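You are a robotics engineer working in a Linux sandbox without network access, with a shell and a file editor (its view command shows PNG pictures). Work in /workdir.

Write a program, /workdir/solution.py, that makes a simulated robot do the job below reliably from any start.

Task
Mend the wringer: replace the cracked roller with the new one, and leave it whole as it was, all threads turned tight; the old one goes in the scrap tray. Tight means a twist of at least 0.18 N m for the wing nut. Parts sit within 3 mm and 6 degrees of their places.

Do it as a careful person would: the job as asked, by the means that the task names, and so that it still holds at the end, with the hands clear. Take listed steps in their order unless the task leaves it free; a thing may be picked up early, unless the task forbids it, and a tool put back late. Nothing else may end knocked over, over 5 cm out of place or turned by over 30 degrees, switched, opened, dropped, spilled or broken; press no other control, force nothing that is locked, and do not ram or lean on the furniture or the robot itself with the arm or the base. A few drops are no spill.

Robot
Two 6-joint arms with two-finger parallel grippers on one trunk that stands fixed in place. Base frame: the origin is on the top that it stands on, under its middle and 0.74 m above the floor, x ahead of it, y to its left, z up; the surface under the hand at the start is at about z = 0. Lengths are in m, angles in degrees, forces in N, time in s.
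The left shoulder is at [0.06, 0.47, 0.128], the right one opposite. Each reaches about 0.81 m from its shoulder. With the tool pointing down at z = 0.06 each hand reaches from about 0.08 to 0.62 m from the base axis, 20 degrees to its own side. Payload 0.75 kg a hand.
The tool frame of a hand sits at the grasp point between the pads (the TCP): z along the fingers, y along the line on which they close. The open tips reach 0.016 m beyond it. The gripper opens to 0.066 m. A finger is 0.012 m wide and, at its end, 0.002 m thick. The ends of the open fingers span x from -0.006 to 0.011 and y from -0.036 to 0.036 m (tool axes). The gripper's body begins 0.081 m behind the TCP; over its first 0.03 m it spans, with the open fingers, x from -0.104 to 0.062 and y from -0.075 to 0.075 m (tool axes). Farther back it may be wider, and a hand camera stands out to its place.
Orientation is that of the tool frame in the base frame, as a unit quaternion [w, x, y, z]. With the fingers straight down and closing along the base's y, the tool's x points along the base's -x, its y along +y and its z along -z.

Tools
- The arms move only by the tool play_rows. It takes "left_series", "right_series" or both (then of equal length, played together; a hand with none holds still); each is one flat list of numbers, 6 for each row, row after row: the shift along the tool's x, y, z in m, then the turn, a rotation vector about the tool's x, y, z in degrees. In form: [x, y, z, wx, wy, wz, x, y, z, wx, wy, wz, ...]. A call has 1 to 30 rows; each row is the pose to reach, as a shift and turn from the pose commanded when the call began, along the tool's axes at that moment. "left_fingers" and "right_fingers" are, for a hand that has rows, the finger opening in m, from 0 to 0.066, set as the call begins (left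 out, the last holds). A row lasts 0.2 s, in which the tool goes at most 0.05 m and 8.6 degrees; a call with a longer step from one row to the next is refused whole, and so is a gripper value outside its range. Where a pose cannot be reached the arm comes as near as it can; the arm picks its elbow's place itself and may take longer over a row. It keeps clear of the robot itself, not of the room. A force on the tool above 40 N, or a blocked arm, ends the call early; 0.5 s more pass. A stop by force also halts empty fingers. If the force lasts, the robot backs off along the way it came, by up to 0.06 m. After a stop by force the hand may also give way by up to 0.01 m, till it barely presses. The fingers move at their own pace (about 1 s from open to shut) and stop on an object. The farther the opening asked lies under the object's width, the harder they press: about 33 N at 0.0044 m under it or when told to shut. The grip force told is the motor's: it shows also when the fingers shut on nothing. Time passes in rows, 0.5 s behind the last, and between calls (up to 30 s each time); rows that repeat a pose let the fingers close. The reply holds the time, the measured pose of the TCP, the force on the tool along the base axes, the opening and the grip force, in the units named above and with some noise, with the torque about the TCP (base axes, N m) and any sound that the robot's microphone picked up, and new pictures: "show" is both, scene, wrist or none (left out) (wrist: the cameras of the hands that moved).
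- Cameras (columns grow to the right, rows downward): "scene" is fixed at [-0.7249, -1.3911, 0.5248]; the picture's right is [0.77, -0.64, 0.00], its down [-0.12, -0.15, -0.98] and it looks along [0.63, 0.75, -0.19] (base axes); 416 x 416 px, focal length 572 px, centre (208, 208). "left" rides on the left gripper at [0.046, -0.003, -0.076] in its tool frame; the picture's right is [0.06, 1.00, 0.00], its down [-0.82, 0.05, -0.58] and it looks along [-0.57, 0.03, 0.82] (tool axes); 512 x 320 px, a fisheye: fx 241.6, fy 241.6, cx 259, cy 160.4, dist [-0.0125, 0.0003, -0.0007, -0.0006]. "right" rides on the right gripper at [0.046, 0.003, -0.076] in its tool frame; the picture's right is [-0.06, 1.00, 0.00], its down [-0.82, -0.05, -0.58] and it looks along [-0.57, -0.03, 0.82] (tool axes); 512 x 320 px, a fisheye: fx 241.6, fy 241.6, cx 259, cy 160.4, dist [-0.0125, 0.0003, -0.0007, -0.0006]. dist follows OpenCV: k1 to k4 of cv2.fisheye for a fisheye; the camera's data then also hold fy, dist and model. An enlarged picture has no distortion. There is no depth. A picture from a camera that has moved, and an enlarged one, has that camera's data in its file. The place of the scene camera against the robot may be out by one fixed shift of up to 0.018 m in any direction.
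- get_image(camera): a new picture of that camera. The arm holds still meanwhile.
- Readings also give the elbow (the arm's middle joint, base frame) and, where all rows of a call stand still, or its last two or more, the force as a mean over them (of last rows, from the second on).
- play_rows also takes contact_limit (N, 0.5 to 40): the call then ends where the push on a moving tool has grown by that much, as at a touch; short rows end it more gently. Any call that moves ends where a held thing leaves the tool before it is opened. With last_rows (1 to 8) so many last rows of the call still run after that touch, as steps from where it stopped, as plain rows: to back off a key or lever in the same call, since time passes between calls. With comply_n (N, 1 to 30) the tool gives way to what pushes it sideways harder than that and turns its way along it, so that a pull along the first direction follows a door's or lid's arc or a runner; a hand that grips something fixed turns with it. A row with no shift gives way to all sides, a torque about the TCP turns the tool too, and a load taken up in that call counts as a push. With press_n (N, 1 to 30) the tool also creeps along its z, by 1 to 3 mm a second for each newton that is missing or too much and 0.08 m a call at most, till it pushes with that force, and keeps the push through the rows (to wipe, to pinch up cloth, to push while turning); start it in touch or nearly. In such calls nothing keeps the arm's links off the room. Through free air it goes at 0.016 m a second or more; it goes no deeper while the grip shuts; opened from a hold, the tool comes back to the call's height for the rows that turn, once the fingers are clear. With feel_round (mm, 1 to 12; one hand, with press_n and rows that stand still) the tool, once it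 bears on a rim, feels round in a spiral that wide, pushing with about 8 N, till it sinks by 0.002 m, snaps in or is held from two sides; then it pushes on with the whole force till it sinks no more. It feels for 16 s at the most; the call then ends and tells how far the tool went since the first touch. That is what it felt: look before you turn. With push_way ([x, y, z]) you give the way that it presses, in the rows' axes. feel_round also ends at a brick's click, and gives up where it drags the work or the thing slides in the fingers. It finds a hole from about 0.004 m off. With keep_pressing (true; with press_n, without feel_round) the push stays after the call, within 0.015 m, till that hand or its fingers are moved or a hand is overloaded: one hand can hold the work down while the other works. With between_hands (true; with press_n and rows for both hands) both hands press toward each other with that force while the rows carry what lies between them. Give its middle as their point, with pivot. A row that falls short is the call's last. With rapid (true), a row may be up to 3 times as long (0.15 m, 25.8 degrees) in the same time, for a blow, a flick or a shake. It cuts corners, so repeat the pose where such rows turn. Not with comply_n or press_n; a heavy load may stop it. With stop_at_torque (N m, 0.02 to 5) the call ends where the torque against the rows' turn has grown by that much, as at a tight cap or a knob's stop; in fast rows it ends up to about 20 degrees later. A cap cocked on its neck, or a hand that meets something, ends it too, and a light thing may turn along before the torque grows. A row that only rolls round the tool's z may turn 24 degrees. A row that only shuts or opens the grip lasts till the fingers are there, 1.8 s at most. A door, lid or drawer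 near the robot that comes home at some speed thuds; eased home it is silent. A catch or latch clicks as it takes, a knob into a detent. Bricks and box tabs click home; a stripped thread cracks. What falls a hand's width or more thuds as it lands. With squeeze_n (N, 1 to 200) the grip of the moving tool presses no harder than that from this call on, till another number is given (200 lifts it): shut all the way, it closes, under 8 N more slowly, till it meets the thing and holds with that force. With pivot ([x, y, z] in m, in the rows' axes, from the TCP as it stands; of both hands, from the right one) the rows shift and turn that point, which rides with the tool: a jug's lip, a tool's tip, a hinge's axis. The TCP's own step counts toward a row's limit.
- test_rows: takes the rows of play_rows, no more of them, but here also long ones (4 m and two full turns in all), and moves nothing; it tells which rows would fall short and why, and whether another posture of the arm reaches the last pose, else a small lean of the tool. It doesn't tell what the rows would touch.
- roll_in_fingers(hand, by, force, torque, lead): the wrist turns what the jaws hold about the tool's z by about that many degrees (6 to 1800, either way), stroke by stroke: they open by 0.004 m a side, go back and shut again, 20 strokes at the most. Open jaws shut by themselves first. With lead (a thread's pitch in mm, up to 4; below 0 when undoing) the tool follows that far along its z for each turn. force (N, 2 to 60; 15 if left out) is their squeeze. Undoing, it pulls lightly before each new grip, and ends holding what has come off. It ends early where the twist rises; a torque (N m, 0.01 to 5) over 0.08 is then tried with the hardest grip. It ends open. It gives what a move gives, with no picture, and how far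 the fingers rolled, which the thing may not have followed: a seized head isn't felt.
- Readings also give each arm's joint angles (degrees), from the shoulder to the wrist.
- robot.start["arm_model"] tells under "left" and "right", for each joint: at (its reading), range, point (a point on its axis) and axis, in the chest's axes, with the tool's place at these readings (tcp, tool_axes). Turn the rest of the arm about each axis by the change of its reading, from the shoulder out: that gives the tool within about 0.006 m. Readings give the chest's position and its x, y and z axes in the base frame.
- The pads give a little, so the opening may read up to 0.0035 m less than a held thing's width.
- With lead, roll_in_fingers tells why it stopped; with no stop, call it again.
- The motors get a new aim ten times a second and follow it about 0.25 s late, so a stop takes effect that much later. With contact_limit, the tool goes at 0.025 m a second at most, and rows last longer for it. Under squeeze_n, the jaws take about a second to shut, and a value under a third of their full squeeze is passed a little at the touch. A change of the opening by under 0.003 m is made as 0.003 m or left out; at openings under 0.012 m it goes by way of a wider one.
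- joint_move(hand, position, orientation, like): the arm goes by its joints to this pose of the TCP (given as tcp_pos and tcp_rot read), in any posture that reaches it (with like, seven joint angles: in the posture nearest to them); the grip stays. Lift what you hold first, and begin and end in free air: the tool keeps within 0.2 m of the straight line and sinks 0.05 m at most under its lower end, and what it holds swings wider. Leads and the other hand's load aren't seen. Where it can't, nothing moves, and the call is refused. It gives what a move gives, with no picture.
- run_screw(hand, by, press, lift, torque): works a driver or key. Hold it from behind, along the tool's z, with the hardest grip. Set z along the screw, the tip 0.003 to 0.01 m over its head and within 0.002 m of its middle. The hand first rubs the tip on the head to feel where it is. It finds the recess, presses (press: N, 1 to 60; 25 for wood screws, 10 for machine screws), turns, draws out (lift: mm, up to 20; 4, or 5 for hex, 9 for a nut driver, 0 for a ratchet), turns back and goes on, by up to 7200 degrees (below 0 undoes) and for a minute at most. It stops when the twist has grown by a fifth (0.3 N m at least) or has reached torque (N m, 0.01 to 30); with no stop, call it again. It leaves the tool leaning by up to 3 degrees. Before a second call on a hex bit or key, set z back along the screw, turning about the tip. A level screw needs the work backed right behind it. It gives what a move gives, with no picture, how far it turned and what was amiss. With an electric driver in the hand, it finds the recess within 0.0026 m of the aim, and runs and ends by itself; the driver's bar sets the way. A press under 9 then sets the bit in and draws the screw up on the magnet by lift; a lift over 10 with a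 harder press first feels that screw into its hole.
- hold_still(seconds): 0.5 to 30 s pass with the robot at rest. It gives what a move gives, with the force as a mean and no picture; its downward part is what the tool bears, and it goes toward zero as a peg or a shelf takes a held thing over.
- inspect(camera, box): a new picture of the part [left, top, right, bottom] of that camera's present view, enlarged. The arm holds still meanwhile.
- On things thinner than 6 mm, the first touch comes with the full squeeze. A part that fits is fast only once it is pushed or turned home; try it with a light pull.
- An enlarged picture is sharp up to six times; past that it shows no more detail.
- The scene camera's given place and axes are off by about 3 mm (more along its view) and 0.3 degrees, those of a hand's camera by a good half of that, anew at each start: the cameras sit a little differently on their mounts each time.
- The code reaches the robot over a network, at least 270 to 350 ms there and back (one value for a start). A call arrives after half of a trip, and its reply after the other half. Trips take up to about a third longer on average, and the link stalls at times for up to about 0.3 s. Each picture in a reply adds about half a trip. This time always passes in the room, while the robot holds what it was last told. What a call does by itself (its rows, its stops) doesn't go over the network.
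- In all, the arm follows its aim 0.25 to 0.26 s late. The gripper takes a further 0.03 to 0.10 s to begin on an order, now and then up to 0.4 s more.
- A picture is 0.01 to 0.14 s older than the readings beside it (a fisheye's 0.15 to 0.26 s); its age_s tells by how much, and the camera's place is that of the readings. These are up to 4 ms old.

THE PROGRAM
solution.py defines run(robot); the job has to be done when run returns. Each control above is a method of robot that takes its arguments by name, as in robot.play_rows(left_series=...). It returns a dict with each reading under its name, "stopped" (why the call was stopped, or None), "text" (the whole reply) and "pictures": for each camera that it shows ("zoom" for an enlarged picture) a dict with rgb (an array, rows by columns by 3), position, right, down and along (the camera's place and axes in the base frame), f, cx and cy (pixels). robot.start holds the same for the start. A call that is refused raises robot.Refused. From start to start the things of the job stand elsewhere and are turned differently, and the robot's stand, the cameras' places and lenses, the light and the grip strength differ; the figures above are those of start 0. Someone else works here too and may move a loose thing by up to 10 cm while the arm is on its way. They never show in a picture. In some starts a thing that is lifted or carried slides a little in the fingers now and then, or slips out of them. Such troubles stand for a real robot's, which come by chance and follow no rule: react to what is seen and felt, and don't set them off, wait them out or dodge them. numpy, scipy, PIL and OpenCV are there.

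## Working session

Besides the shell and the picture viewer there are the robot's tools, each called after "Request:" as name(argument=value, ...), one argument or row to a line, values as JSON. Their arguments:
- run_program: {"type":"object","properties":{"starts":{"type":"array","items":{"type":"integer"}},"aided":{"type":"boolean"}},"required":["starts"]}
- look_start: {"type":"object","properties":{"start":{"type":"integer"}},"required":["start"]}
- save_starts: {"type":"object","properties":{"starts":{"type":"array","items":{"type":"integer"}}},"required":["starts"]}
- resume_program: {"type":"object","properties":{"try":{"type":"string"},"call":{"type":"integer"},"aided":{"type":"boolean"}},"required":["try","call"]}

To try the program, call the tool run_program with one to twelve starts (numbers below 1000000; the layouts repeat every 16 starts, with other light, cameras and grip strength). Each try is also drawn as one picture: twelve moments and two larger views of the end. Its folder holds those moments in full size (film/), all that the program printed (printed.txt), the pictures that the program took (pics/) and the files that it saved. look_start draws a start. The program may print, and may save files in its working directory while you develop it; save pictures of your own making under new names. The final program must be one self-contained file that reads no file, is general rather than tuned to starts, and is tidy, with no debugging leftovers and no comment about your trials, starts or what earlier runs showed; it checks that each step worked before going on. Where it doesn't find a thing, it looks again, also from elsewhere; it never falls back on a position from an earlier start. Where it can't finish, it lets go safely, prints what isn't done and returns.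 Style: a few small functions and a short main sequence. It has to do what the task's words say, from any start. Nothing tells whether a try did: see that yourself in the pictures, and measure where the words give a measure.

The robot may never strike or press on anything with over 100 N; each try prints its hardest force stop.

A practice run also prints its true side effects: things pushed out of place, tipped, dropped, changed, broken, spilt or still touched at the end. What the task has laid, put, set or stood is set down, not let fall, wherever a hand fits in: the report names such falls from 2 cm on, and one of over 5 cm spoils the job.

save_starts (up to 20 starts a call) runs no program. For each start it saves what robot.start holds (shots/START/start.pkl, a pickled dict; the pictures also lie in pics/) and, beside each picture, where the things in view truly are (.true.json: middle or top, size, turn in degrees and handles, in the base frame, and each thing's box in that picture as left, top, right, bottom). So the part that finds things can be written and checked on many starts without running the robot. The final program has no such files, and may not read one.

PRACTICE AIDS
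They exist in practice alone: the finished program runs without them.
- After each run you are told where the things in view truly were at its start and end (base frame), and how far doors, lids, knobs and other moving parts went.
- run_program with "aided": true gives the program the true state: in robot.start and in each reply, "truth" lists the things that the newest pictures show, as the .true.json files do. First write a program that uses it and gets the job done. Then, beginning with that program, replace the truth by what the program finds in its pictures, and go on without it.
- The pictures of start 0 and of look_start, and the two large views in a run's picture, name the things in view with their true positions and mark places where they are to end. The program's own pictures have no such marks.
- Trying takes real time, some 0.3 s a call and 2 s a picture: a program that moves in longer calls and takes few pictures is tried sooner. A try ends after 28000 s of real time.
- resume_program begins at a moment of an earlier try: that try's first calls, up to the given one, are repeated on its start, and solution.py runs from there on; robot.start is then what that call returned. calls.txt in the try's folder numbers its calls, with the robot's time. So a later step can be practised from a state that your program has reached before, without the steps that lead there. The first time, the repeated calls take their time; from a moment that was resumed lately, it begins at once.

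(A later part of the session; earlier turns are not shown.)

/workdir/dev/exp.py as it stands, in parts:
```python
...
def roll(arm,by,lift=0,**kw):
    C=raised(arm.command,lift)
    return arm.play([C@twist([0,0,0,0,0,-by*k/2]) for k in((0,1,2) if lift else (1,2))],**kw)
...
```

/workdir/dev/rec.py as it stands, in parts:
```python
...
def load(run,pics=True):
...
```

Request:
run_program(
  starts=[16,17,19,20,21,22,24,25,26,28,30,31],
  aided=true,
)

```text
start 16: the program ran to its end; ended at 861 s after 413 calls; force stops 1, the hardest at 50 N; side effects: none; picture: runs/025_start16/film.png
truly, at the start (base frame, m): new roller middle [0.311, 0.174, 0.028], turned 35.0 degrees; pressure bar middle [0.31, -0.06, 0.165], turned -90.0 degrees; sprung bearing middle [0.31, 0.071, 0.13], turned -90.0 degrees; sprung bearing middle [0.31, -0.192, 0.13], turned -90.0 degrees; wing nut middle [0.31, 0.1, 0.184], turned -90.0 degrees; wing nut middle [0.31, -0.22, 0.184], turned -90.0 degrees; cracked roller middle [0.31, -0.06, 0.102], turned -90.0 degrees; scrap top [0.36, -0.39, 0.004], turned -90.0 degrees; wringer handwheel middle [0.31, -0.09, 0.057], turned to 0.0 degrees (shut 0.0, open 360.0); roller cradle middle [0.379, 0.241, 0.021], turned 1.0 degrees; wringer leaflet middle [0.587, -0.032, 0.133], turned -95.0 degrees; scrap tray middle [0.36, -0.39, 0.015], turned -90.0 degrees
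truly, at the end (base frame, m): new roller middle [0.311, 0.174, 0.028], turned 35.0 degrees; pressure bar middle [0.153, -0.118, 0.008], turned -90.0 degrees; sprung bearing middle [0.132, 0.137, 0.026], turned -90.0 degrees; sprung bearing middle [0.375, -0.487, 0.026], turned -64.0 degrees; wing nut middle [0.169, 0.22, 0.011], turned -91.0 degrees; wing nut middle [0.291, -0.508, 0.011], turned 71.0 degrees; cracked roller middle [0.31, -0.06, 0.102], turned -90.0 degrees; scrap top [0.367, -0.372, 0.004], turned -92.0 degrees; scrap tray middle [0.367, -0.372, 0.015], turned -92.0 degrees; roller cradle middle [0.379, 0.241, 0.021], turned 1.0 degrees; wringer handwheel middle [0.31, -0.09, 0.057], turned to 0.0 degrees (shut 0.0, open 360.0)
truly, parts that move: wringer handwheel turns from 0 (shut) to 360 (open) degrees: 0 at the start, 0 to 0 on the way, 0 at the end
reached step 6 calls 413 real 874 s cpu 95
!! at call 150 | DROP right wing nut at [ -18. -371.   92.] call 264 | the right wing nut has slipped out of the fingers @ 267 | no hand can move the right wing nut @ 276 | the right wing nut did not stay where it was put @ 328 | DROP left bearing at [ -1. 132. 120.] call 363 | the left bearing has slipped out of the fingers @ 366 | DROP right bearing at [  61. -416.   36.] call 405 | the right bearing has slipped out of the fingers @ 408

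start 17: the program ran to its end; ended at 1234 s after 548 calls; force stops 1, the hardest at 40 N; side effects: none; picture: runs/025_start17/film.png
truly, at the start (base frame, m): new roller middle [0.244, 0.158, 0.023], turned -180.0 degrees; pressure bar middle [0.31, -0.06, 0.165], turned -90.0 degrees; sprung bearing middle [0.31, 0.071, 0.13], turned -90.0 degrees; sprung bearing middle [0.31, -0.192, 0.13], turned -90.0 degrees; wing nut middle [0.31, 0.1, 0.184], turned -90.0 degrees; wing nut middle [0.31, -0.22, 0.184], turned -90.0 degrees; cracked roller middle [0.31, -0.06, 0.102], turned -90.0 degrees; scrap top [0.36, -0.39, 0.004], turned -90.0 degrees; wringer handwheel middle [0.31, -0.09, 0.057], turned to 0.0 degrees (shut 0.0, open 360.0); wringer leaflet middle [0.573, -0.055, 0.133], turned -93.0 degrees; scrap tray middle [0.36, -0.39, 0.015], turned -90.0 degrees; roller cradle middle [0.35, 0.24, 0.021], turned 0.0 degrees
truly, at the end (base frame, m): new roller middle [0.244, 0.158, 0.023], turned -180.0 degrees; pressure bar middle [0.191, -0.1, 0.008], turned -90.0 degrees; sprung bearing middle [0.232, 0.319, 0.026], turned -90.0 degrees; sprung bearing middle [0.111, -0.159, 0.026], turned -90.0 degrees; wing nut middle [0.132, 0.264, 0.009], turned -88.0 degrees; wing nut middle [0.09, -0.233, 0.011], turned 165.0 degrees; cracked roller middle [0.31, -0.06, 0.102], turned -90.0 degrees; scrap top [0.36, -0.39, 0.004], turned -90.0 degrees; scrap tray middle [0.36, -0.39, 0.015], turned -90.0 degrees; roller cradle middle [0.35, 0.24, 0.021], turned 0.0 degrees; wringer handwheel middle [0.31, -0.09, 0.057], turned to 0.0 degrees (shut 0.0, open 360.0)
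truly, parts that move: wringer handwheel turns from 0 (shut) to 360 (open) degrees: 0 at the start, 0 to 0 on the way, 0 at the end
reached step 6 calls 548 real 1264 s cpu 192
the right wing nut did not stay where it was put @ 394 | no hand can move the right wing nut @ 398 | the right hand was stopped on its way @ 445 | the right wing nut did not stay where it was put @ 457 | DROP left bearing at [-81. 380.  14.] call 496 | the left hand was stopped on its way @ 498 | DROP right bearing at [  -0. -132.  136.] call 519 | the right bearing has slipped out of the fingers @ 522

start 19: the program ran to its end; ended at 816 s after 350 calls; force stops 0; side effects: none; picture: runs/025_start19/film.png
truly, at the start (base frame, m): new roller middle [0.259, 0.102, 0.023], turned -157.0 degrees; pressure bar middle [0.31, -0.11, 0.165], turned -90.0 degrees; sprung bearing middle [0.31, 0.021, 0.13], turned -90.0 degrees; sprung bearing middle [0.31, -0.242, 0.13], turned -90.0 degrees; wing nut middle [0.31, 0.05, 0.184], turned -90.0 degrees; wing nut middle [0.31, -0.27, 0.184], turned -90.0 degrees; cracked roller middle [0.31, -0.11, 0.102], turned -90.0 degrees; scrap top [0.36, -0.44, 0.004], turned -90.0 degrees; wringer handwheel middle [0.31, -0.14, 0.057], turned to 0.0 degrees (shut 0.0, open 360.0); wringer leaflet middle [0.583, -0.108, 0.133], turned -88.0 degrees; roller cradle middle [0.291, 0.218, 0.021], turned 21.0 degrees; scrap tray middle [0.36, -0.44, 0.015], turned -90.0 degrees
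truly, at the end (base frame, m): new roller middle [0.259, 0.102, 0.023], turned -157.0 degrees; pressure bar middle [0.373, -0.569, 0.008], turned 0.0 degrees; sprung bearing middle [0.311, 0.028, 0.145], turned -92.0 degrees; sprung bearing middle [0.31, -0.242, 0.13], turned -90.0 degrees; wing nut middle [0.11, 0.153, 0.011], turned -87.0 degrees; wing nut middle [0.189, -0.267, 0.011], turned -90.0 degrees; cracked roller middle [0.31, -0.11, 0.102], turned -90.0 degrees; scrap top [0.36, -0.44, 0.004], turned -90.0 degrees; roller cradle middle [0.291, 0.218, 0.021], turned 21.0 degrees; scrap tray middle [0.36, -0.44, 0.015], turned -90.0 degrees
truly, parts that move: wringer handwheel turns from 0 (shut) to 360 (open) degrees: 0 at the start, 0 to 0 on the way, 0 at the end
reached step 4 calls 350 real 880 s cpu 123
DROP left wing nut at [-199.  263.   51.] call 150 | the left wing nut has slipped out of the fingers @ 153 | DROP right wing nut at [-120. -158.   34.] call 254 | the right wing nut has slipped out of the fingers @ 257 | DROP left bearing at [  2. 129. 129.] call 294 | the left bearing has slipped out of the fingers @ 297 | Traceback (most recent call last): | sol.Lost: the left bearing has slipped out of the fingers | During handling of the above exception, another exception occurred: | Traceback (most recent call last): | sol.Trouble: the left bearing is nowhere to be seen

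start 20: the program ran to its end; ended at 1385 s after 575 calls; force stops 5, the hardest at 59 N; side effects: wringer wheel was changed; picture: runs/025_start20/film.png
truly, at the start (base frame, m): new roller middle [0.14, 0.133, 0.023], turned 45.0 degrees; pressure bar middle [0.26, -0.01, 0.165], turned -90.0 degrees; sprung bearing middle [0.26, 0.122, 0.13], turned -90.0 degrees; wing nut middle [0.26, 0.15, 0.184], turned -90.0 degrees; wing nut middle [0.26, -0.17, 0.184], turned -90.0 degrees; cracked roller middle [0.26, -0.01, 0.102], turned -90.0 degrees; scrap top [0.31, -0.34, 0.004], turned -90.0 degrees; wringer handwheel middle [0.26, -0.04, 0.057], turned to 0.0 degrees (shut 0.0, open 360.0); scrap tray middle [0.31, -0.34, 0.015], turned -90.0 degrees; wringer leaflet middle [0.508, 0.092, 0.133], turned -79.0 degrees; roller cradle middle [0.195, 0.255, 0.021], turned 15.0 degrees
truly, at the end (base frame, m): new roller middle [0.14, 0.133, 0.023], turned 45.0 degrees; pressure bar middle [0.402, -0.468, 0.008], turned 179.0 degrees; sprung bearing middle [0.262, 0.367, 0.026], turned 138.0 degrees; sprung bearing middle [0.268, -0.139, 0.137], turned -90.0 degrees; wing nut middle [0.241, 0.179, 0.009], turned 69.0 degrees; wing nut middle [0.121, -0.225, 0.011], turned -1.0 degrees; cracked roller middle [0.26, -0.01, 0.102], turned -90.0 degrees; scrap top [0.31, -0.34, 0.004], turned -90.0 degrees; wringer leaflet middle [0.508, 0.092, 0.133], turned -79.0 degrees; wringer handwheel middle [0.26, -0.04, 0.057], turned to 20.4 degrees (shut 0.0, open 360.0); roller cradle middle [0.195, 0.255, 0.021], turned 15.0 degrees; scrap tray middle [0.31, -0.34, 0.015], turned -90.0 degrees
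truly, parts that move: wringer handwheel turns from 0 (shut) to 360 (open) degrees: 0 at the start, -23.4 to 20.4 on the way, 20.4 at the end
reached step 6 calls 575 real 1415 s cpu 257
the right hand has nowhere to put the right bearing @ 549 | the right hand was stopped on its way @ 550 | the right hand has nowhere to put the right bearing @ 550 | the right hand was stopped on its way @ 551 | the right hand has nowhere to put the right bearing @ 551 | the right bearing has slipped out of the fingers @ 553 | Traceback (most recent call last): | sol.Trouble: the right hand has no clear way

start 21: the program ran to its end; ended at 1120 s after 501 calls; force stops 0; side effects: none; picture: runs/025_start21/film.png
truly, at the start (base frame, m): new roller middle [0.396, 0.15, 0.028], turned -86.0 degrees; pressure bar middle [0.31, -0.06, 0.165], turned -90.0 degrees; sprung bearing middle [0.31, 0.071, 0.13], turned -90.0 degrees; sprung bearing middle [0.31, -0.192, 0.13], turned -90.0 degrees; wing nut middle [0.31, 0.1, 0.184], turned -90.0 degrees; wing nut middle [0.31, -0.22, 0.184], turned -90.0 degrees; cracked roller middle [0.31, -0.06, 0.102], turned -90.0 degrees; scrap top [0.36, -0.39, 0.004], turned -90.0 degrees; wringer handwheel middle [0.31, -0.09, 0.057], turned to 0.0 degrees (shut 0.0, open 360.0); wringer leaflet middle [0.53, -0.088, 0.133], turned -85.0 degrees; scrap tray middle [0.36, -0.39, 0.015], turned -90.0 degrees; roller cradle middle [0.35, 0.24, 0.021], turned 0.0 degrees
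truly, at the end (base frame, m): new roller middle [0.396, 0.15, 0.028], turned -86.0 degrees; pressure bar middle [0.192, -0.058, 0.008], turned -90.0 degrees; sprung bearing middle [0.111, 0.139, 0.026], turned -103.0 degrees; sprung bearing middle [0.31, -0.197, 0.145], turned -92.0 degrees; wing nut middle [0.151, 0.222, 0.011], turned -90.0 degrees; wing nut middle [0.099, -0.236, 0.011], turned -151.0 degrees; cracked roller middle [0.31, -0.06, 0.102], turned -90.0 degrees; scrap top [0.36, -0.39, 0.004], turned -90.0 degrees; scrap tray middle [0.36, -0.39, 0.015], turned -90.0 degrees; roller cradle middle [0.35, 0.24, 0.021], turned 0.0 degrees; wringer handwheel middle [0.31, -0.09, 0.057], turned to 0.0 degrees (shut 0.0, open 360.0); wringer leaflet middle [0.53, -0.088, 0.133], turned -85.0 degrees
truly, parts that move: wringer handwheel turns from 0 (shut) to 360 (open) degrees: 0 at the start, 0 to 0 on the way, 0 at the end
reached step 5 calls 501 real 1128 s cpu 177
!! at call 338 | the right wing nut did not stay where it was put @ 351 | DROP left bearing at [-146.  180.  192.] call 392 | the left bearing has slipped out of the fingers @ 395 | DROP right bearing at [  -1. -132.  139.] call 447 | the right bearing has slipped out of the fingers @ 450 | Traceback (most recent call last): | sol.Lost: the right bearing has slipped out of the fingers | During handling of the above exception, another exception occurred: | Traceback (most recent call last): | sol.Trouble: the right bearing is nowhere to be seen

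start 22: the program ran to its end; ended at 1319 s after 513 calls; force stops 1, the hardest at 40 N; side effects: none; picture: runs/025_start22/film.png
truly, at the start (base frame, m): new roller middle [0.228, 0.06, 0.023], turned 83.0 degrees; pressure bar middle [0.31, -0.06, 0.165], turned -90.0 degrees; sprung bearing middle [0.31, 0.071, 0.13], turned -90.0 degrees; sprung bearing middle [0.31, -0.192, 0.13], turned -90.0 degrees; wing nut middle [0.31, 0.1, 0.184], turned -90.0 degrees; wing nut middle [0.31, -0.22, 0.184], turned -90.0 degrees; cracked roller middle [0.31, -0.06, 0.102], turned -90.0 degrees; scrap top [0.36, -0.39, 0.004], turned -90.0 degrees; wringer handwheel middle [0.31, -0.09, 0.057], turned to 0.0 degrees (shut 0.0, open 360.0); roller cradle middle [0.35, 0.24, 0.021], turned 0.0 degrees; wringer leaflet middle [0.586, -0.103, 0.133], turned -95.0 degrees; scrap tray middle [0.36, -0.39, 0.015], turned -90.0 degrees
truly, at the end (base frame, m): new roller middle [0.228, 0.06, 0.023], turned 83.0 degrees; pressure bar middle [0.392, -0.559, 0.008], turned 0.0 degrees; sprung bearing middle [0.152, 0.144, 0.026], turned -105.0 degrees; sprung bearing middle [0.323, -0.185, 0.136], turned -147.0 degrees; wing nut middle [0.15, 0.225, 0.011], turned -87.0 degrees; wing nut middle [0.301, -0.473, 0.011], turned 69.0 degrees; cracked roller middle [0.31, -0.06, 0.102], turned -90.0 degrees; scrap top [0.36, -0.39, 0.004], turned -90.0 degrees; scrap tray middle [0.36, -0.39, 0.015], turned -90.0 degrees; roller cradle middle [0.35, 0.24, 0.021], turned 0.0 degrees; wringer handwheel middle [0.31, -0.09, 0.057], turned to -1.3 degrees (shut 0.0, open 360.0)
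truly, parts that move: wringer handwheel turns from 0 (shut) to 360 (open) degrees: 0 at the start, -1.3 to 0 on the way, -1.3 at the end
reached step 6 calls 513 real 1303 s cpu 240
the right bearing has slipped out of the fingers @ 373 | no hand can move the right bearing @ 393 | the fingers did not get the right bearing @ 402 | no hand can move the right bearing @ 426 | the fingers did not get the right bearing @ 433 | no hand can move the right bearing @ 457 | the fingers did not get the right bearing @ 467

start 24: the program ran to its end; ended at 874 s after 374 calls; force stops 0; side effects: none; picture: runs/025_start24/film.png
truly, at the start (base frame, m): new roller middle [0.224, 0.183, 0.031], turned -129.0 degrees; pressure bar middle [0.31, -0.06, 0.165], turned -90.0 degrees; sprung bearing middle [0.31, 0.071, 0.13], turned -90.0 degrees; sprung bearing middle [0.31, -0.192, 0.13], turned -90.0 degrees; wing nut middle [0.31, 0.1, 0.184], turned -90.0 degrees; wing nut middle [0.31, -0.22, 0.184], turned -90.0 degrees; cracked roller middle [0.31, -0.06, 0.102], turned -90.0 degrees; scrap top [0.36, -0.39, 0.004], turned -90.0 degrees; wringer handwheel middle [0.31, -0.09, 0.057], turned to 0.0 degrees (shut 0.0, open 360.0); wringer leaflet middle [0.576, -0.046, 0.133], turned -96.0 degrees; roller cradle middle [0.263, 0.212, 0.021], turned -5.0 degrees; scrap tray middle [0.36, -0.39, 0.015], turned -90.0 degrees
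truly, at the end (base frame, m): new roller middle [0.224, 0.183, 0.031], turned -129.0 degrees; pressure bar middle [0.391, -0.519, 0.008], turned -180.0 degrees; sprung bearing middle [0.191, 0.02, 0.026], turned -89.0 degrees; sprung bearing middle [0.314, -0.194, 0.14], turned -151.0 degrees; wing nut middle [0.198, 0.106, 0.011], turned -128.0 degrees; wing nut middle [0.191, -0.261, 0.011], turned -90.0 degrees; cracked roller middle [0.31, -0.06, 0.102], turned -90.0 degrees; scrap top [0.36, -0.39, 0.004], turned -90.0 degrees; scrap tray middle [0.36, -0.39, 0.015], turned -90.0 degrees; roller cradle middle [0.263, 0.212, 0.021], turned -5.0 degrees; wringer handwheel middle [0.31, -0.09, 0.057], turned to 0.0 degrees (shut 0.0, open 360.0)
truly, parts that move: wringer handwheel turns from 0 (shut) to 360 (open) degrees: 0 at the start, 0 to 0 on the way, 0 at the end
reached step 6 calls 374 real 932 s cpu 148
!! at call 155 | no hand can move the left wing nut @ 155 | no hand can move the left wing nut @ 155 | DROP right wing nut at [-119. -199.   33.] call 254 | the right wing nut has slipped out of the fingers @ 257 | DROP left bearing at [-119.   80.   35.] call 294 | the left hand was stopped on its way @ 296 | DROP right bearing at [  -1. -131.  176.] call 321 | the right bearing has slipped out of the fingers @ 324

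start 25: the program ran to its end; ended at 955 s after 432 calls; force stops 0; side effects: none; picture: runs/025_start25/film.png
truly, at the start (base frame, m): new roller middle [0.232, 0.054, 0.023], turned 86.0 degrees; pressure bar middle [0.31, -0.06, 0.165], turned -90.0 degrees; sprung bearing middle [0.31, 0.071, 0.13], turned -90.0 degrees; sprung bearing middle [0.31, -0.192, 0.13], turned -90.0 degrees; wing nut middle [0.31, 0.1, 0.184], turned -90.0 degrees; wing nut middle [0.31, -0.22, 0.184], turned -90.0 degrees; cracked roller middle [0.31, -0.06, 0.102], turned -90.0 degrees; scrap top [0.36, -0.39, 0.004], turned -90.0 degrees; wringer handwheel middle [0.31, -0.09, 0.057], turned to 0.0 degrees (shut 0.0, open 360.0); wringer leaflet middle [0.509, -0.089, 0.133], turned -92.0 degrees; roller cradle middle [0.35, 0.24, 0.021], turned 0.0 degrees; scrap tray middle [0.36, -0.39, 0.015], turned -90.0 degrees
truly, at the end (base frame, m): new roller middle [0.232, 0.054, 0.023], turned 86.0 degrees; pressure bar middle [0.153, -0.159, 0.008], turned -90.0 degrees; sprung bearing middle [0.151, 0.138, 0.026], turned -166.0 degrees; sprung bearing middle [0.372, -0.5, 0.026], turned 161.0 degrees; wing nut middle [0.16, 0.227, 0.011], turned -104.0 degrees; wing nut middle [0.291, -0.516, 0.011], turned -101.0 degrees; cracked roller middle [0.31, -0.06, 0.102], turned -90.0 degrees; scrap top [0.36, -0.387, 0.004], turned -91.0 degrees; scrap tray middle [0.36, -0.387, 0.015], turned -91.0 degrees; roller cradle middle [0.35, 0.24, 0.021], turned 0.0 degrees; wringer handwheel middle [0.31, -0.09, 0.057], turned to 0.0 degrees (shut 0.0, open 360.0); wringer leaflet middle [0.509, -0.089, 0.133], turned -92.0 degrees
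truly, parts that move: wringer handwheel turns from 0 (shut) to 360 (open) degrees: 0 at the start, 0 to 0 on the way, 0 at the end
reached step 6 calls 432 real 957 s cpu 120
!! at call 311 | DROP right bearing at [  37. -438.   50.] call 380 | the right bearing has slipped out of the fingers @ 383 | no hand can move the right bearing @ 387 | the right bearing has slipped out of the fingers @ 397 | the right bearing is not where it was @ 403 | no hand can move the right bearing @ 407 | the right bearing did not stay where it was put @ 427

start 26: the program ran to its end; ended at 942 s after 433 calls; force stops 4, the hardest at 110 N; side effects: wr nut1 is still touched; wringing leaflet is still touched; picture: runs/025_start26/film.png
truly, at the start (base frame, m): new roller middle [0.289, 0.228, 0.029], turned 122.0 degrees; pressure bar middle [0.31, -0.06, 0.165], turned -90.0 degrees; sprung bearing middle [0.31, 0.071, 0.13], turned -90.0 degrees; sprung bearing middle [0.31, -0.192, 0.13], turned -90.0 degrees; wing nut middle [0.31, 0.1, 0.184], turned -90.0 degrees; wing nut middle [0.31, -0.22, 0.184], turned -90.0 degrees; cracked roller middle [0.31, -0.06, 0.102], turned -90.0 degrees; scrap top [0.36, -0.39, 0.004], turned -90.0 degrees; wringer handwheel middle [0.31, -0.09, 0.057], turned to 0.0 degrees (shut 0.0, open 360.0); roller cradle middle [0.321, 0.277, 0.021], turned -2.0 degrees; wringer leaflet middle [0.565, -0.039, 0.133], turned -98.0 degrees; scrap tray middle [0.36, -0.39, 0.015], turned -90.0 degrees
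truly, at the end (base frame, m): new roller middle [0.289, 0.228, 0.029], turned 122.0 degrees; pressure bar middle [0.31, -0.06, 0.165], turned -90.0 degrees; sprung bearing middle [0.31, 0.071, 0.13], turned -90.0 degrees; sprung bearing middle [0.31, -0.192, 0.13], turned -90.0 degrees; wing nut middle [0.147, 0.202, 0.011], turned -163.0 degrees; wing nut middle [0.544, -0.404, 0.299], turned 3.0 degrees; cracked roller middle [0.31, -0.06, 0.102], turned -90.0 degrees; scrap top [0.36, -0.39, 0.004], turned -90.0 degrees; roller cradle middle [0.321, 0.277, 0.021], turned -2.0 degrees; scrap tray middle [0.36, -0.39, 0.015], turned -90.0 degrees; wringer leaflet middle [0.588, -0.051, 0.133], turned -91.0 degrees
truly, parts that move: wringer handwheel turns from 0 (shut) to 360 (open) degrees: 0 at the start, 0 to 0 on the way, 0 at the end
reached step 2 calls 433 real 964 s cpu 121
the right hand has nowhere to put the right wing nut @ 433 | the right hand has no clear way @ 433 | the right hand has nowhere to put the right wing nut @ 433 | the right hand has no clear way @ 433 | the right hand has nowhere to put the right wing nut @ 433 | the right hand has no clear way @ 433 | Traceback (most recent call last): | sol.Trouble: the right wing nut could not be moved

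start 28: the program ran to its end; ended at 302 s after 146 calls; force stops 0; side effects: wr nut0 is still touched; picture: runs/025_start28/film.png
truly, at the start (base frame, m): new roller middle [0.204, 0.224, 0.031], turned -15.0 degrees; pressure bar middle [0.31, -0.06, 0.165], turned -90.0 degrees; sprung bearing middle [0.31, 0.071, 0.13], turned -90.0 degrees; sprung bearing middle [0.31, -0.192, 0.13], turned -90.0 degrees; wing nut middle [0.31, 0.1, 0.184], turned -90.0 degrees; wing nut middle [0.31, -0.22, 0.184], turned -90.0 degrees; cracked roller middle [0.31, -0.06, 0.102], turned -90.0 degrees; scrap top [0.36, -0.39, 0.004], turned -90.0 degrees; wringer handwheel middle [0.31, -0.09, 0.057], turned to 0.0 degrees (shut 0.0, open 360.0); wringer leaflet middle [0.512, -0.072, 0.133], turned -83.0 degrees; roller cradle middle [0.259, 0.221, 0.021], turned 10.0 degrees; scrap tray middle [0.36, -0.39, 0.015], turned -90.0 degrees
truly, at the end (base frame, m): new roller middle [0.204, 0.224, 0.031], turned -15.0 degrees; pressure bar middle [0.31, -0.06, 0.165], turned -90.0 degrees; sprung bearing middle [0.31, 0.071, 0.13], turned -90.0 degrees; sprung bearing middle [0.31, -0.192, 0.13], turned -90.0 degrees; wing nut middle [0.309, 0.101, 0.204], turned 82.0 degrees; wing nut middle [0.31, -0.22, 0.184], turned -90.0 degrees; cracked roller middle [0.31, -0.06, 0.102], turned -90.0 degrees; scrap top [0.36, -0.39, 0.004], turned -90.0 degrees; roller cradle middle [0.259, 0.221, 0.021], turned 10.0 degrees; wringer handwheel middle [0.31, -0.09, 0.057], turned to 0.0 degrees (shut 0.0, open 360.0); wringer leaflet middle [0.512, -0.072, 0.133], turned -83.0 degrees; scrap tray middle [0.36, -0.39, 0.015], turned -90.0 degrees
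truly, parts that move: wringer handwheel turns from 0 (shut) to 360 (open) degrees: 0 at the start, 0 to 0 on the way, 0 at the end
reached step 1 calls 146 real 340 s cpu 42
the left hand has nowhere to put the left wing nut @ 146 | the left hand has nowhere to put the left wing nut @ 146 | the left hand has nowhere to put the left wing nut @ 146 | the left hand has nowhere to put the left wing nut @ 146 | the left hand has nowhere to put the left wing nut @ 146 | the left hand has nowhere to put the left wing nut @ 146 | Traceback (most recent call last): | sol.Trouble: the left wing nut could not be moved

start 30: the program ran to its end; ended at 463 s after 218 calls; force stops 2, the hardest at 47 N; side effects: wr nut0 is still touched; picture: runs/025_start30/film.png
truly, at the start (base frame, m): new roller middle [0.2, 0.159, 0.027], turned -141.0 degrees; pressure bar middle [0.31, -0.01, 0.165], turned -90.0 degrees; sprung bearing middle [0.31, 0.121, 0.13], turned -90.0 degrees; sprung bearing middle [0.31, -0.142, 0.13], turned -90.0 degrees; wing nut middle [0.31, 0.15, 0.184], turned -90.0 degrees; wing nut middle [0.31, -0.17, 0.184], turned -90.0 degrees; cracked roller middle [0.31, -0.01, 0.102], turned -90.0 degrees; scrap top [0.36, -0.34, 0.004], turned -90.0 degrees; wringer handwheel middle [0.31, -0.04, 0.057], turned to 0.0 degrees (shut 0.0, open 360.0); roller cradle middle [0.249, 0.254, 0.021], turned 5.0 degrees; wringer leaflet middle [0.565, -0.018, 0.133], turned -103.0 degrees; scrap tray middle [0.36, -0.34, 0.015], turned -90.0 degrees
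truly, at the end (base frame, m): new roller middle [0.2, 0.159, 0.027], turned -141.0 degrees; pressure bar middle [0.311, -0.01, 0.165], turned -90.0 degrees; sprung bearing middle [0.31, 0.122, 0.13], turned -90.0 degrees; sprung bearing middle [0.31, -0.141, 0.13], turned -90.0 degrees; wing nut middle [0.274, 0.218, 0.13], turned -10.0 degrees; wing nut middle [0.31, -0.17, 0.184], turned -89.0 degrees; cracked roller middle [0.309, -0.008, 0.102], turned -90.0 degrees; scrap top [0.36, -0.34, 0.004], turned -90.0 degrees; roller cradle middle [0.249, 0.254, 0.021], turned 5.0 degrees; wringer handwheel middle [0.31, -0.04, 0.057], turned to -2.6 degrees (shut 0.0, open 360.0); scrap tray middle [0.36, -0.34, 0.015], turned -90.0 degrees; wringer leaflet middle [0.589, -0.03, 0.133], turned -107.0 degrees
truly, parts that move: wringer handwheel turns from 0 (shut) to 360 (open) degrees: 0 at the start, -2.6 to 0 on the way, -2.6 at the end
reached step 1 calls 218 real 565 s cpu 69
the left hand has nowhere to put the left wing nut @ 218 | the left hand has nowhere to put the left wing nut @ 218 | the left hand has nowhere to put the left wing nut @ 218 | the left hand has nowhere to put the left wing nut @ 218 | the left hand has nowhere to put the left wing nut @ 218 | the left hand has nowhere to put the left wing nut @ 218 | Traceback (most recent call last): | sol.Trouble: the left wing nut could not be moved

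start 31: the program ran to its end; ended at 650 s after 293 calls; force stops 0; side effects: wr nut1 is still touched; picture: runs/025_start31/film.png
truly, at the start (base frame, m): new roller middle [0.137, 0.283, 0.031], turned 33.0 degrees; pressure bar middle [0.26, 0.09, 0.165], turned -90.0 degrees; sprung bearing middle [0.26, -0.042, 0.13], turned -90.0 degrees; wing nut middle [0.26, 0.25, 0.184], turned -90.0 degrees; wing nut middle [0.26, -0.07, 0.184], turned -90.0 degrees; cracked roller middle [0.26, 0.09, 0.102], turned -90.0 degrees; scrap top [0.31, -0.24, 0.004], turned -90.0 degrees; roller cradle middle [0.199, 0.312, 0.021], turned 2.0 degrees; wringer handwheel middle [0.26, 0.06, 0.057], turned to 0.0 degrees (shut 0.0, open 360.0); wringer leaflet middle [0.482, 0.083, 0.133], turned -91.0 degrees; scrap tray middle [0.31, -0.24, 0.015], turned -90.0 degrees
truly, at the end (base frame, m): new roller middle [0.137, 0.283, 0.031], turned 33.0 degrees; pressure bar middle [0.26, 0.09, 0.165], turned -90.0 degrees; sprung bearing middle [0.26, 0.222, 0.13], turned -90.0 degrees; sprung bearing middle [0.26, -0.042, 0.13], turned -90.0 degrees; wing nut middle [0.142, 0.174, 0.011], turned -90.0 degrees; wing nut middle [0.066, -0.045, 0.03], turned -141.0 degrees; cracked roller middle [0.26, 0.09, 0.102], turned -90.0 degrees; scrap top [0.31, -0.242, 0.004], turned -89.0 degrees; wringer handwheel middle [0.26, 0.06, 0.057], turned to 0.1 degrees (shut 0.0, open 360.0); scrap tray middle [0.31, -0.242, 0.015], turned -89.0 degrees; roller cradle middle [0.199, 0.312, 0.021], turned 2.0 degrees; wringer leaflet middle [0.482, 0.083, 0.133], turned -91.0 degrees
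truly, parts that move: wringer handwheel turns from 0 (shut) to 360 (open) degrees: 0 at the start, 0 to 0.1 on the way, 0.1 at the end
reached step 2 calls 293 real 1049 s cpu 327
the right hand has no clear way @ 293 | the right hand has no clear way @ 293 | the right hand has no clear way @ 293 | the right hand has no clear way @ 293 | the right hand has no clear way @ 293 | the right hand has no clear way @ 293 | Traceback (most recent call last): | sol.Trouble: the right wing nut could not be moved
```

```bash
cd /workdir/runs; cat > ../dev/ev.sh <<'E'
#!/bin/bash
# ev.sh run [from-step] : compact events
awk -v k="${2:-1}" '/^## /{s=$2} s>=k' /workdir/runs/$1/detail.txt | grep -E "^##|^DROP|^the|^no |^!!|plan|set down|STOP|search|shut|^sol\." | sed -E 's/\(the readings.*//; s/ +/ /g; s/(\.[0-9])[0-9]+/\1/g; s/\[ /[/g; s/(left|right) (wing )?//' | awk '/^!!/{printf " @%s",$4; next} {if($0!=p) printf "\n%s",substr($0,1,125); p=$0}'
echo
E
chmod +x ../dev/ev.sh; ../dev/ev.sh 025_start26 2 | head -60; ../dev/ev.sh 025_start28 | head -12;  ../dev/ev.sh 025_start30 | head -40
```

```text
## 2 taking off the nut
DROP nut at [-197. -177. 48.] call 326
the nut has slipped out of the fingers @329
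 search nut 25.6 [-169.0 -173.2 8.8] [0.6 0.7 0.0] 46.1
no hand can move the nut @334
 plan nut right True 10 26 tilt 0 [-8. 1. 5.] [-8. 5.]
 shut nut [-0.8 0.2 1.3 0.1 -0.0 0.1] 10.7 [1.1 0.2 1.1]
 set down nut [0.1 1.9 -2.2 0.3 -0.1 -0.0] stretch 263 tilt 1
 search nut 27.5 [-210.3 -166.3 6.2 ] [-0.6 0.7 0.0] 133.7
no hand can move the nut @362
 plan nut right True 3 12 tilt 15 [-9. 3. 12.] [-1. 12.]
 STOP stopped in row 7 (hand): the force on the tool passed its limit at 43 N 
the hand was stopped on its way @368
no hand can move the nut @368
 plan nut right True 3 12 tilt 15 [-9. 3. 12.] [-1. 12.]
 STOP stopped in row 1 (hand): the force on the tool passed its limit at 44 N 
 shut nut [0.0 2.3 3.1 0.7 -0.0 -0. ] 17.0 [0.1 1. 0. ]
 STOP stopped in row 5 (hand): the force on the tool passed its limit at 46 N 
the hand was stopped on its way @390
the hand has nowhere to put the right wing nut @390
 set down nut [3.2 5.9 1.8 1.5 -0.3 0.0] stretch 231 tilt 16
 search nut 26.7 [-206.6 -163.6 8.9] [-0.7 0.7 0.0] -43.7
 plan nut right True 10 26 tilt 45 [8. -2. 16.] [-23. 23.]
 shut nut [-0.1 3.0 1.8 0.5 -0.3 0.4] 43.9 [-0.5 -0.6 5. ]
 STOP stopped in row 6 (hand): the force on the tool passed its limit at 110 N 
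the hand was stopped on its way @428
the hand has nowhere to put the right wing nut @428 @433 @433
the hand has no clear way @433
the hand has nowhere to put the right wing nut @433
the hand has no clear way @433
the hand has nowhere to put the right wing nut @433
the hand has no clear way @433
the hand has nowhere to put the right wing nut @433
the hand has no clear way @433
the hand has nowhere to put the right wing nut @433
the hand has no clear way @433
the hand has nowhere to put the right wing nut @433
the hand has no clear way @433
sol.Trouble: the nut could not be moved

## 1 taking off the nut
the hand has nowhere to put the left wing nut @146 @146 @146 @146 @146 @146 @146 @146 @146 @146 @146 @146 @146 @146 @146 @146 @146 @146 @146 @146 @146 @146 @146 @146
sol.Trouble: the nut could not be moved

## 1 taking off the nut
DROP nut at [-8. 192. 192.] call 146
the nut has slipped out of the fingers @149
 search nut 24.5 [78.0 224.7 12.6] [-0.6 -0.6 -0.4] 47.8
no hand can move the nut @154
 plan nut left True 3 26 tilt 30 [5. -6. 3.] [-10. 9.]
 shut nut [-1. -3.9 1.1 -0.2 -0.1 -0.1] 11.1 [4.7 -5. -0.2]
 STOP stopped in row 11 (hand): the arm was blocked; the commanded pose is now the measured one
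the hand was stopped on its way @176
the hand has nowhere to put the left wing nut @176
 set down nut [-152.7 -143.8 415.9 -40.5 4.8 87.2] stretch 208 tilt 26
the nut did not go home @206
the hand has nowhere to put the left wing nut @206
 STOP stopped in row 4 (hand): the force on the tool passed its limit at 47 N 
the hand was stopped on its way @216
the hand has nowhere to put the left wing nut @216
 STOP stopped in row 5 (hand): the force on the tool passed its limit at 42 N 
the hand was stopped on its way @218
the hand has nowhere to put the left wing nut @218 @218 @218 @218 @218 @218 @218 @218 @218 @218 @218 @218 @218 @218 @218
sol.Trouble: the nut could not be moved
```

```bash
cd /workdir/dev; cat > t40.py <<'E'
import sys,numpy as np
from rec import load
from scipy.spatial.transform import Rotation
np.set_printoptions(precision=0,suppress=True,linewidth=200)
L=load(sys.argv[1],False); a=sys.argv[2]; lo,hi=map(int,sys.argv[3:5])
o=np.array([t for t in L[0]['r']['truth'] if t['name']=='pressure bar'][0]['centre'])*(1,1,0)
if len(sys.argv)>5: print(np.array(L[0]['r']['arm_model'][a]['range']).tolist(), L[0]['r']['arm_model'][a]['axis'], L[0]['r']['arm_model'][a]['at'])
for e in L:
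    if lo<=e['n']<=hi and a+'_series' in e['kw']:
        r=e['r']; R=Rotation.from_quat(np.roll(r[a+'_tcp_rot'],-1)).as_matrix()
        print(e['n'],len(e['kw'][a+'_series'])//6,(np.array(r[a+'_tcp_pos'])-o)*1000,'z',R[:,2].round(2).tolist(),'q',np.delete(r[a+'_joint angles'],2),'F',np.array(r[a+'_contact_force']),'w%.0f'%(1000*r[a+'_grip_width']),(r['stopped'] or '')[:70],[l[:150] for l in r['text'].splitlines() if 'short' in l or 'reach' in l or 'itself' in l])
E
python3 t40.py 025_start26 right 350 433 x | cut -c1-330 | awk 'NR==1 || /stopped|\[.\w/ || NR%4==0'; python3 t40.py 025_start30 left 168 178 | cut -c1-330
```

```text
[[-175.0, 175.0], [-104.0, 70.0], [0.0, 0.0], [2.0, 178.0], [-175.0, 175.0], [-105.0, 126.0], [-175.0, 175.0]] [[0.0, 0.0, 1.0], [-0.8659, 0.5002, 0.0], [0.0, 0.0, 0.0], [-0.8659, 0.5002, 0.0], [0.4309, 0.7458, 0.5081], [-0.8661, 0.4998, 0.0008], [-0.0108, -0.0172, -0.9998]] [59.98, 19.61, 0.0, 39.86, 0.05, 121.7, 59.61]
350 7 [-214. -175.   23.] z [-0.04, -0.01, -1.0] q [  80.   -6.  141.    3.   46. -141.] F [ 1. -1. -1.] w10  []
351 5 [-214. -175.   16.] z [-0.04, -0.01, -1.0] q [  80.   -5.  141.    3.   45. -141.] F [ 0.  1. -2.] w10  []
352 4 [-214. -173.   16.] z [-0.04, -0.0, -1.0] q [  80.   -5.  141.    3.   44. -141.] F [-0.  1.  4.] w10  []
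353 5 [-214. -173.   16.] z [-0.04, -0.0, -1.0] q [  80.   -5.  141.    3.   44. -142.] F [-1. -3. 12.] w10  []
354 5 [-214. -173.   16.] z [-0.04, -0.0, -1.0] q [  80.   -5.  141.    3.   44. -141.] F [-1. -7. 19.] w10  []
355 1 [-214. -173.   16.] z [-0.04, 0.0, -1.0] q [  80.   -5.  141.    3.   44. -141.] F [-2. -4. 14.] w10  []
356 1 [-216. -169.   16.] z [-0.04, 0.01, -1.0] q [  80.   -5.  141.    3.   44. -141.] F [-1. -1.  4.] w38  []
357 8 [-217. -168.   60.] z [-0.04, 0.01, -1.0] q [  80.  -12.  137.    3.   54. -140.] F [ 1.  1. -1.] w38  []
359 28 [-212. -174.  199.] z [-0.04, -0.01, -1.0] q [ 79. -22. 118.   2.  85.  45.] F [1. 0. 0.] w66  []
361 15 [-212. -173.  199.] z [-0.04, -0.02, -1.0] q [ 79. -21. 117.   2.  86. -45.] F [1. 3. 1.] w66  []
363 17 [-227. -179.   54.] z [0.18, 0.15, -0.97] q [  94.  -18.  146.  -15.   45. -118.] F [-0. -2. -1.] w36  []
365 7 [-217. -172.   16.] z [0.16, 0.15, -0.98] q [  90.  -10.  148.  -17.   35. -119.] F [ 1. -2. -0.] w36  []
366 5 [-217. -170.   14.] z [0.17, 0.15, -0.97] q [  90.   -9.  148.  -18.   34. -117.] F [-3. -8. 13.] w36  []
367 7 [-216. -166.   14.] z [0.17, 0.16, -0.97] q [  90.   -8.  147.  -18.   34. -118.] F [-3. -9. 20.] w36  []
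368 7 [-217. -170.   14.] z [0.17, 0.15, -0.97] q [  90.   -9.  148.  -18.   34. -118.] F [-0. -1.  5.] w36 stopped in row 7 (right hand): the force on the tool passed its limit  []
369 7 [-227. -179.   53.] z [0.16, 0.15, -0.97] q [  93.  -18.  146.  -14.   45. -120.] F [-0.  0.  1.] w36  []
371 7 [-218. -173.   16.] z [0.17, 0.15, -0.97] q [  91.  -10.  148.  -18.   35. -117.] F [ 1.  2. -2.] w36  []
372 5 [-218. -172.   14.] z [0.17, 0.15, -0.97] q [  91.   -9.  148.  -18.   34. -116.] F [-3. -6. 13.] w36  []
373 7 [-216. -168.   14.] z [0.18, 0.16, -0.97] q [  90.   -9.  148.  -19.   33. -116.] F [ -3. -10.  25.] w37  []
374 7 [-217. -169.   14.] z [0.17, 0.16, -0.97] q [  90.   -9.  148.  -19.   33. -116.] F [-3. -9. 22.] w37  []
375 1 [-214. -170.   14.] z [0.18, 0.16, -0.97] q [  90.   -9.  148.  -19.   34. -116.] F [0. 1. 0.] w17 stopped in row 1 (right hand): the force on the tool passed its limit  []
376 7 [-217. -172.   29.] z [0.18, 0.16, -0.97] q [  91.  -12.  147.  -18.   37. -117.] F [-1.  2.  0.] w17  []
377 6 [-221. -176.   43.] z [0.17, 0.16, -0.97] q [  92.  -16.  146.  -16.   41. -118.] F [-1.  2. -0.] w17  []
380 4 [-213. -178.   30.] z [0.18, 0.15, -0.97] q [  90.  -14.  148.  -17.   38. -119.] F [ 0. -1.  0.] w17  []
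383 7 [-215. -169.   29.] z [0.18, 0.19, -0.97] q [  90.  -13.  148.  -18.   35. -118.] F [-1.  0.  7.] w18  []
384 7 [-215. -170.   28.] z [0.18, 0.18, -0.97] q [  90.  -13.  148.  -18.   36. -118.] F [-1.  3. 11.] w18  []
385 7 [-210. -184.   17.] z [0.18, 0.13, -0.98] q [  89.  -11.  149.  -18.   36. -118.] F [ 0. -0.  1.] w17  []
386 6 [-213. -175.   17.] z [0.18, 0.16, -0.97] q [  90.  -11.  149.  -19.   34. -117.] F [ 0.  4. -2.] w17  []
387 4 [-213. -178.   14.] z [0.18, 0.16, -0.97] q [  90.  -11.  150.  -19.   33. -116.] F [-3. -5.  9.] w17  []
388 5 [-213. -178.   14.] z [0.18, 0.16, -0.97] q [  90.  -11.  150.  -19.   33. -116.] F [-4. -6. 13.] w17  []
389 5 [-213. -178.   14.] z [0.19, 0.16, -0.97] q [  90.  -11.  150.  -20.   33. -115.] F [ -3. -10.  19.] w17  []
390 6 [-213. -178.   14.] z [0.19, 0.16, -0.97] q [  90.  -11.  150.  -20.   33. -115.] F [-1. -2.  4.] w17 stopped in row 5 (right hand): the force on the tool passed its limit  []
391 5 [-213. -175.   30.] z [0.19, 0.16, -0.97] q [  90.  -13.  148.  -18.   38. -118.] F [-0. -1.  1.] w17  []
394 7 [-214. -180.   32.] z [0.18, 0.15, -0.97] q [  90.  -15.  148.  -17.   38. -117.] F [ 1. -0. -2.] w17  []
395 7 [-215. -177.   35.] z [0.18, 0.16, -0.97] q [  90.  -15.  148.  -17.   39. -116.] F [-2. -1. -2.] w17  []
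396 6 [-214. -174.   31.] z [0.18, 0.18, -0.97] q [  90.  -14.  148.  -17.   37. -116.] F [-2. -2.  2.] w17  []
397 5 [-210. -171.   31.] z [0.19, 0.19, -0.96] q [  90.  -14.  148.  -19.   36. -115.] F [ 1. -3.  8.] w17  []
398 1 [-210. -169.   31.] z [0.19, 0.19, -0.96] q [  89.  -14.  148.  -19.   35. -115.] F [ 0. -3.  6.] w17  []
399 1 [-210. -168.   31.] z [0.19, 0.2, -0.96] q [  89.  -13.  148.  -19.   35. -115.] F [0. 1. 2.] w45  []
400 8 [-221. -177.   72.] z [0.18, 0.2, -0.96] q [  92.  -22.  145.  -15.   46. -118.] F [-1.  1. -0.] w45  []
402 29 [-209. -167.  198.] z [-0.05, -0.01, -1.0] q [ 78. -20. 117.   3.  85.  45.] F [-1. -0.  0.] w66  []
404 15 [-206. -170.  198.] z [-0.04, -0.01, -1.0] q [ 78. -21. 117.   2.  85. -45.] F [-1. -1. -2.] w66  []
406 30 [-235. -140.  110.] z [0.49, -0.53, -0.7] q [102.  14. 108. -22. 100. 153.] F [-0.  2.  2.] w66  []
407 5 [-235. -140.   52.] z [0.49, -0.53, -0.69] q [102.  20. 111. -21.  90. 157.] F [ 0. -1. -1.] w66  []
409 8 [-218. -160.   19.] z [0.48, -0.53, -0.7] q [100.  22. 118. -22.  82. 157.] F [-0. -0. -2.] w66  []
410 5 [-217. -160.   18.] z [0.48, -0.52, -0.7] q [100.  21. 118. -22.  82. 157.] F [-1.  1. -1.] w66  []
411 7 [-214. -166.   18.] z [0.47, -0.54, -0.7] q [ 99.  21. 119. -22.  82. 157.] F [-0. -5.  3.] w66  []
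412 7 [-215. -160.   18.] z [0.48, -0.52, -0.7] q [100.  21. 118. -23.  82. 157.] F [-2. -3.  8.] w66  []
413 1 [-212. -160.   18.] z [0.48, -0.52, -0.7] q [100.  21. 118. -23.  82. 157.] F [-0. -1.  5.] w44  []
414 7 [-219. -151.   26.] z [0.48, -0.52, -0.7] q [100.  21. 116. -22.  84. 156.] F [ 0.  2. -0.] w44  []
415 7 [-226. -143.   37.] z [0.48, -0.53, -0.7] q [101.  21. 113. -22.  87. 156.] F [-1.  2. -1.] w44  []
418 30 [-230. -141.  272.] z [0.48, -0.52, -0.71] q [102.   4.  88. -27. 126. 137.] F [ 1.  0. -4.] w44  ['right hand out of reach, approached as far as the arm can: row 13 (row 13: joint 5 at its end (1 is at the shoulder); short by 0.006 m and 0.0 degrees']
419 22 [-204. -232.  155.] z [0.11, -0.95, -0.28] q [ 86.  15. 114. -12. 123.  17.] F [-0. -4. -1.] w44  []
422 30 [-255. -336.  125.] z [0.24, -0.86, -0.46] q [102.  -4. 139.  -3. 107.  60.] F [-0.  4. -1.] w44  ["right hand out of reach, approached as far as the arm can: row 5 (row 5: the arm would meet the robot's body; short by 0.013 m and 4.0 degrees)"]
423 10 [-254. -337.  125.] z [0.24, -0.86, -0.46] q [102.  -4. 139.  -3. 107.  60.] F [-1.  4. -1.] w44  ["right hand out of reach, approached as far as the arm can: row 1 (row 1: the arm would meet the robot's body; short by 0.01 m and 4.0 degrees)"]
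424 30 [-254. -337.  125.] z [0.24, -0.86, -0.46] q [102.  -4. 139.  -3. 107.  60.] F [-1.  3. -2.] w44  ["right hand out of reach, approached as far as the arm can: row 1 (row 1: the arm would meet the robot's body; short by 0.028 m and 8.0 degrees)"]
425 22 [-254. -337.  125.] z [0.24, -0.86, -0.46] q [102.  -4. 140.  -3. 107.  60.] F [-1.  2. -3.] w44  ["right hand out of reach, approached as far as the arm can: row 1 (row 1: the arm would meet the robot's body; short by 0.011 m and 5.0 degrees)"]
426 30 [-254. -337.  125.] z [0.24, -0.86, -0.46] q [102.  -4. 140.  -3. 107.  60.] F [-0.  3. -1.] w44  ["right hand out of reach, approached as far as the arm can: row 1 (row 1: the arm would meet the robot's body; short by 0.048 m and 5.0 degrees)"]
427 18 [-422. -281.  128.] z [0.69, -0.55, -0.46] q [142.  18. 108.   1. 117.  26.] F [ 4. -4.  0.] w44  []
428 30 [-295. -203.   60.] z [0.64, -0.7, -0.31] q [117.  30. 112. -16. 109.  24.] F [-1.  6.  1.] w44 stopped in row 6 (right hand): the force on the tool passed its limit  ["right hand out of reach, approached as far as the arm can: row 6 (row 6: the arm would meet the robot's body; short by 0.004 m and 0.0 degrees)"]
429 25 [-330. -124.  153.] z [0.64, -0.63, -0.45] q [117.  27.  88. -21. 125.   3.] F [ 1. -0. -4.] w44  ['right hand out of reach, approached as far as the arm can: row 9 (row 9: joint 5 at its end (1 is at the shoulder); short by 0.008 m and 2.0 degrees)']
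432 30 [ 235. -341.  299.] z [-0.06, -0.97, -0.25] q [ 28.  54.  19. -84. 124. -37.] F [-6. -3. -1.] w44  ['right hand out of reach, approached as far as the arm can: row 14 (row 14: joint 5 at its end (1 is at the shoulder); short by 0.005 m and 1.0 degrees']
433 9 [ 239. -340.  293.] z [-0.07, -0.97, -0.24] q [ 28.  57.  14. -86. 124. -41.] F [-3. -0.  0.] w44  ['right hand out of reach, approached as far as the arm can: row 1 (row 1: joint 5 at its end (1 is at the shoulder); short by 0.04 m and 6.0 degrees)']
168 11 [146. 175.  62.] z [-0.33, 0.35, -0.88] q [ 39.  66.  16.  -4. 127.  -4.] F [-5.  3.  1.] w11  ['left hand out of reach, approached as far as the arm can: row 1 (row 1: joint 5 at its end (1 is at the shoulder); short by 0.019 m and 7.0 degrees)']
171 30 [142. 175.  56.] z [-0.36, 0.35, -0.87] q [ 39.  65.  19.  -3. 126.  -4.] F [ 7. -5. -1.] w11  ['left hand out of reach, approached as far as the arm can: row 1 (row 1: joint 5 at its end (1 is at the shoulder); short by 0.034 m and 6.0 degrees)']
172 20 [141. 174.  56.] z [-0.36, 0.35, -0.87] q [ 39.  65.  19.  -3. 126.  -3.] F [ 1. -0. -1.] w11  ['left hand out of reach, approached as far as the arm can: row 1 (row 1: joint 5 at its end (1 is at the shoulder); short by 0.015 m and 4.0 degrees)']
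173 30 [139. 177.  61.] z [-0.36, 0.36, -0.86] q [ 39.  64.  22.  -4. 125.  -4.] F [ 4. -5. -3.] w11  ['left hand out of reach, approached as far as the arm can: row 1 (row 1: joint 5 at its end (1 is at the shoulder); short by 0.035 m and 5.0 degrees)']
174 29 [138. 173.  61.] z [-0.37, 0.34, -0.87] q [ 39.  64.  22.  -2. 125.  -2.] F [ 8. -7. -2.] w11  ['left hand out of reach, approached as far as the arm can: row 1 (row 1: joint 5 at its end (1 is at the shoulder); short by 0.02 m and 5.0 degrees)']
175 30 [138. 173.  61.] z [-0.37, 0.34, -0.87] q [ 39.  64.  22.  -2. 125.  -2.] F [ 7. -7. -1.] w11  ['left hand out of reach, approached as far as the arm can: row 1 (row 1: joint 5 at its end (1 is at the shoulder); short by 0.045 m and 5.0 degrees)']
176 30 [41.  1. 34.] z [-0.3, -0.29, -0.91] q [50. 46. 58. 26. 75. 59.] F [-4.  6. -0.] w11 stopped in row 11 (left hand): the arm was blocked; the commanded pose []
177 30 [ 48. -29.  82.] z [-0.28, -0.19, -0.94] q [ 53.  63.  16.  20. 102.  64.] F [4. 4. 0.] w11  ['left hand out of reach, approached as far as the arm can: row 4 (row 4: the arm is stretched; short by 0.033 m and 5.0 degrees)']
178 30 [ 47. -29.  82.] z [-0.28, -0.19, -0.94] q [ 53.  63.  16.  20. 102.  64.] F [5. 5. 1.] w11  ['left hand out of reach, approached as far as the arm can: row 1 (row 1: the arm is stretched; short by 0.036 m and 6.0 degrees)']
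```

```bash
cd /workdir/runs; grep -n "travel right" 025_start26/detail.txt | tail -8; grep -n "travel left" 025_start30/detail.txt | tail -5; grep -n "travel right" 025_start17/detail.txt | sed -n '8,30p' | cut -c1-120 | tail -8
```

```text
323:   travel right 14 [[-210.0, -168.0, 200.0], [-210.0, -168.0, 200.0]]
342:   travel right 14 [[-210.0, -167.0, 200.0], [-231.0, -169.0, 57.0]]
351:   travel right 14 [[-221.0, -161.0, 30.0], [-230.0, -170.0, 57.0]]
379:   travel right 14 [[-224.0, -168.0, 75.0], [-205.0, -163.0, 200.0]]
381:   travel right 14 [[-208.0, -162.0, 199.0], [-205.0, -163.0, 200.0]]
399:   travel right 14 [[-205.0, -164.0, 199.0], [-241.0, -130.0, 225.0]]
406:   travel right 14 [[-228.0, -133.0, 300.0], [-209.0, -180.0, 32.0]]
415:   travel right 14 [[-297.0, -194.0, 90.0], [-209.0, -177.0, 32.0]]
141:   travel left 14 [[-18.0, 242.0, 250.0], [96.0, 202.0, 180.0]]
148:   travel left 14 [[112.0, 191.0, 75.0], [-50.0, 366.0, 75.0]]
157:   travel left 5 [[41.0, -0.0, 195.0], [-120.0, 150.0, 210.0], [-29.0, 352.0, 210.0]]
167:   travel left 14 [[-147.0, 410.0, 487.0], [-60.0, 358.0, 52.0]]
176:   travel left 14 [[-33.0, 169.0, 225.0], [-49.0, 374.0, 225.0]]
456:   travel right 14 [[-234.0, -184.0, 200.0], [-231.0, -185.0, 200.0]]
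473:   travel right 14 [[-231.0, -186.0, 199.0], [-179.0, -175.0, 61.0]]
480:   travel right 14 [[-176.0, -174.0, 45.0], [-220.0, -187.0, 32.0]]
493:   travel right 14 [[-219.0, -184.0, 61.0], [-214.0, -187.0, 200.0]]
495:   travel right 14 [[-216.0, -186.0, 200.0], [-214.0, -187.0, 200.0]]
514:   travel right 14 [[-215.0, -186.0, 200.0], [-223.0, -163.0, 61.0]]
521:   travel right 14 [[-223.0, -160.0, 47.0], [-212.0, -178.0, 32.0]]
532:   travel right 14 [[-213.0, -176.0, 63.0], [-210.0, -178.0, 200.0]]
```

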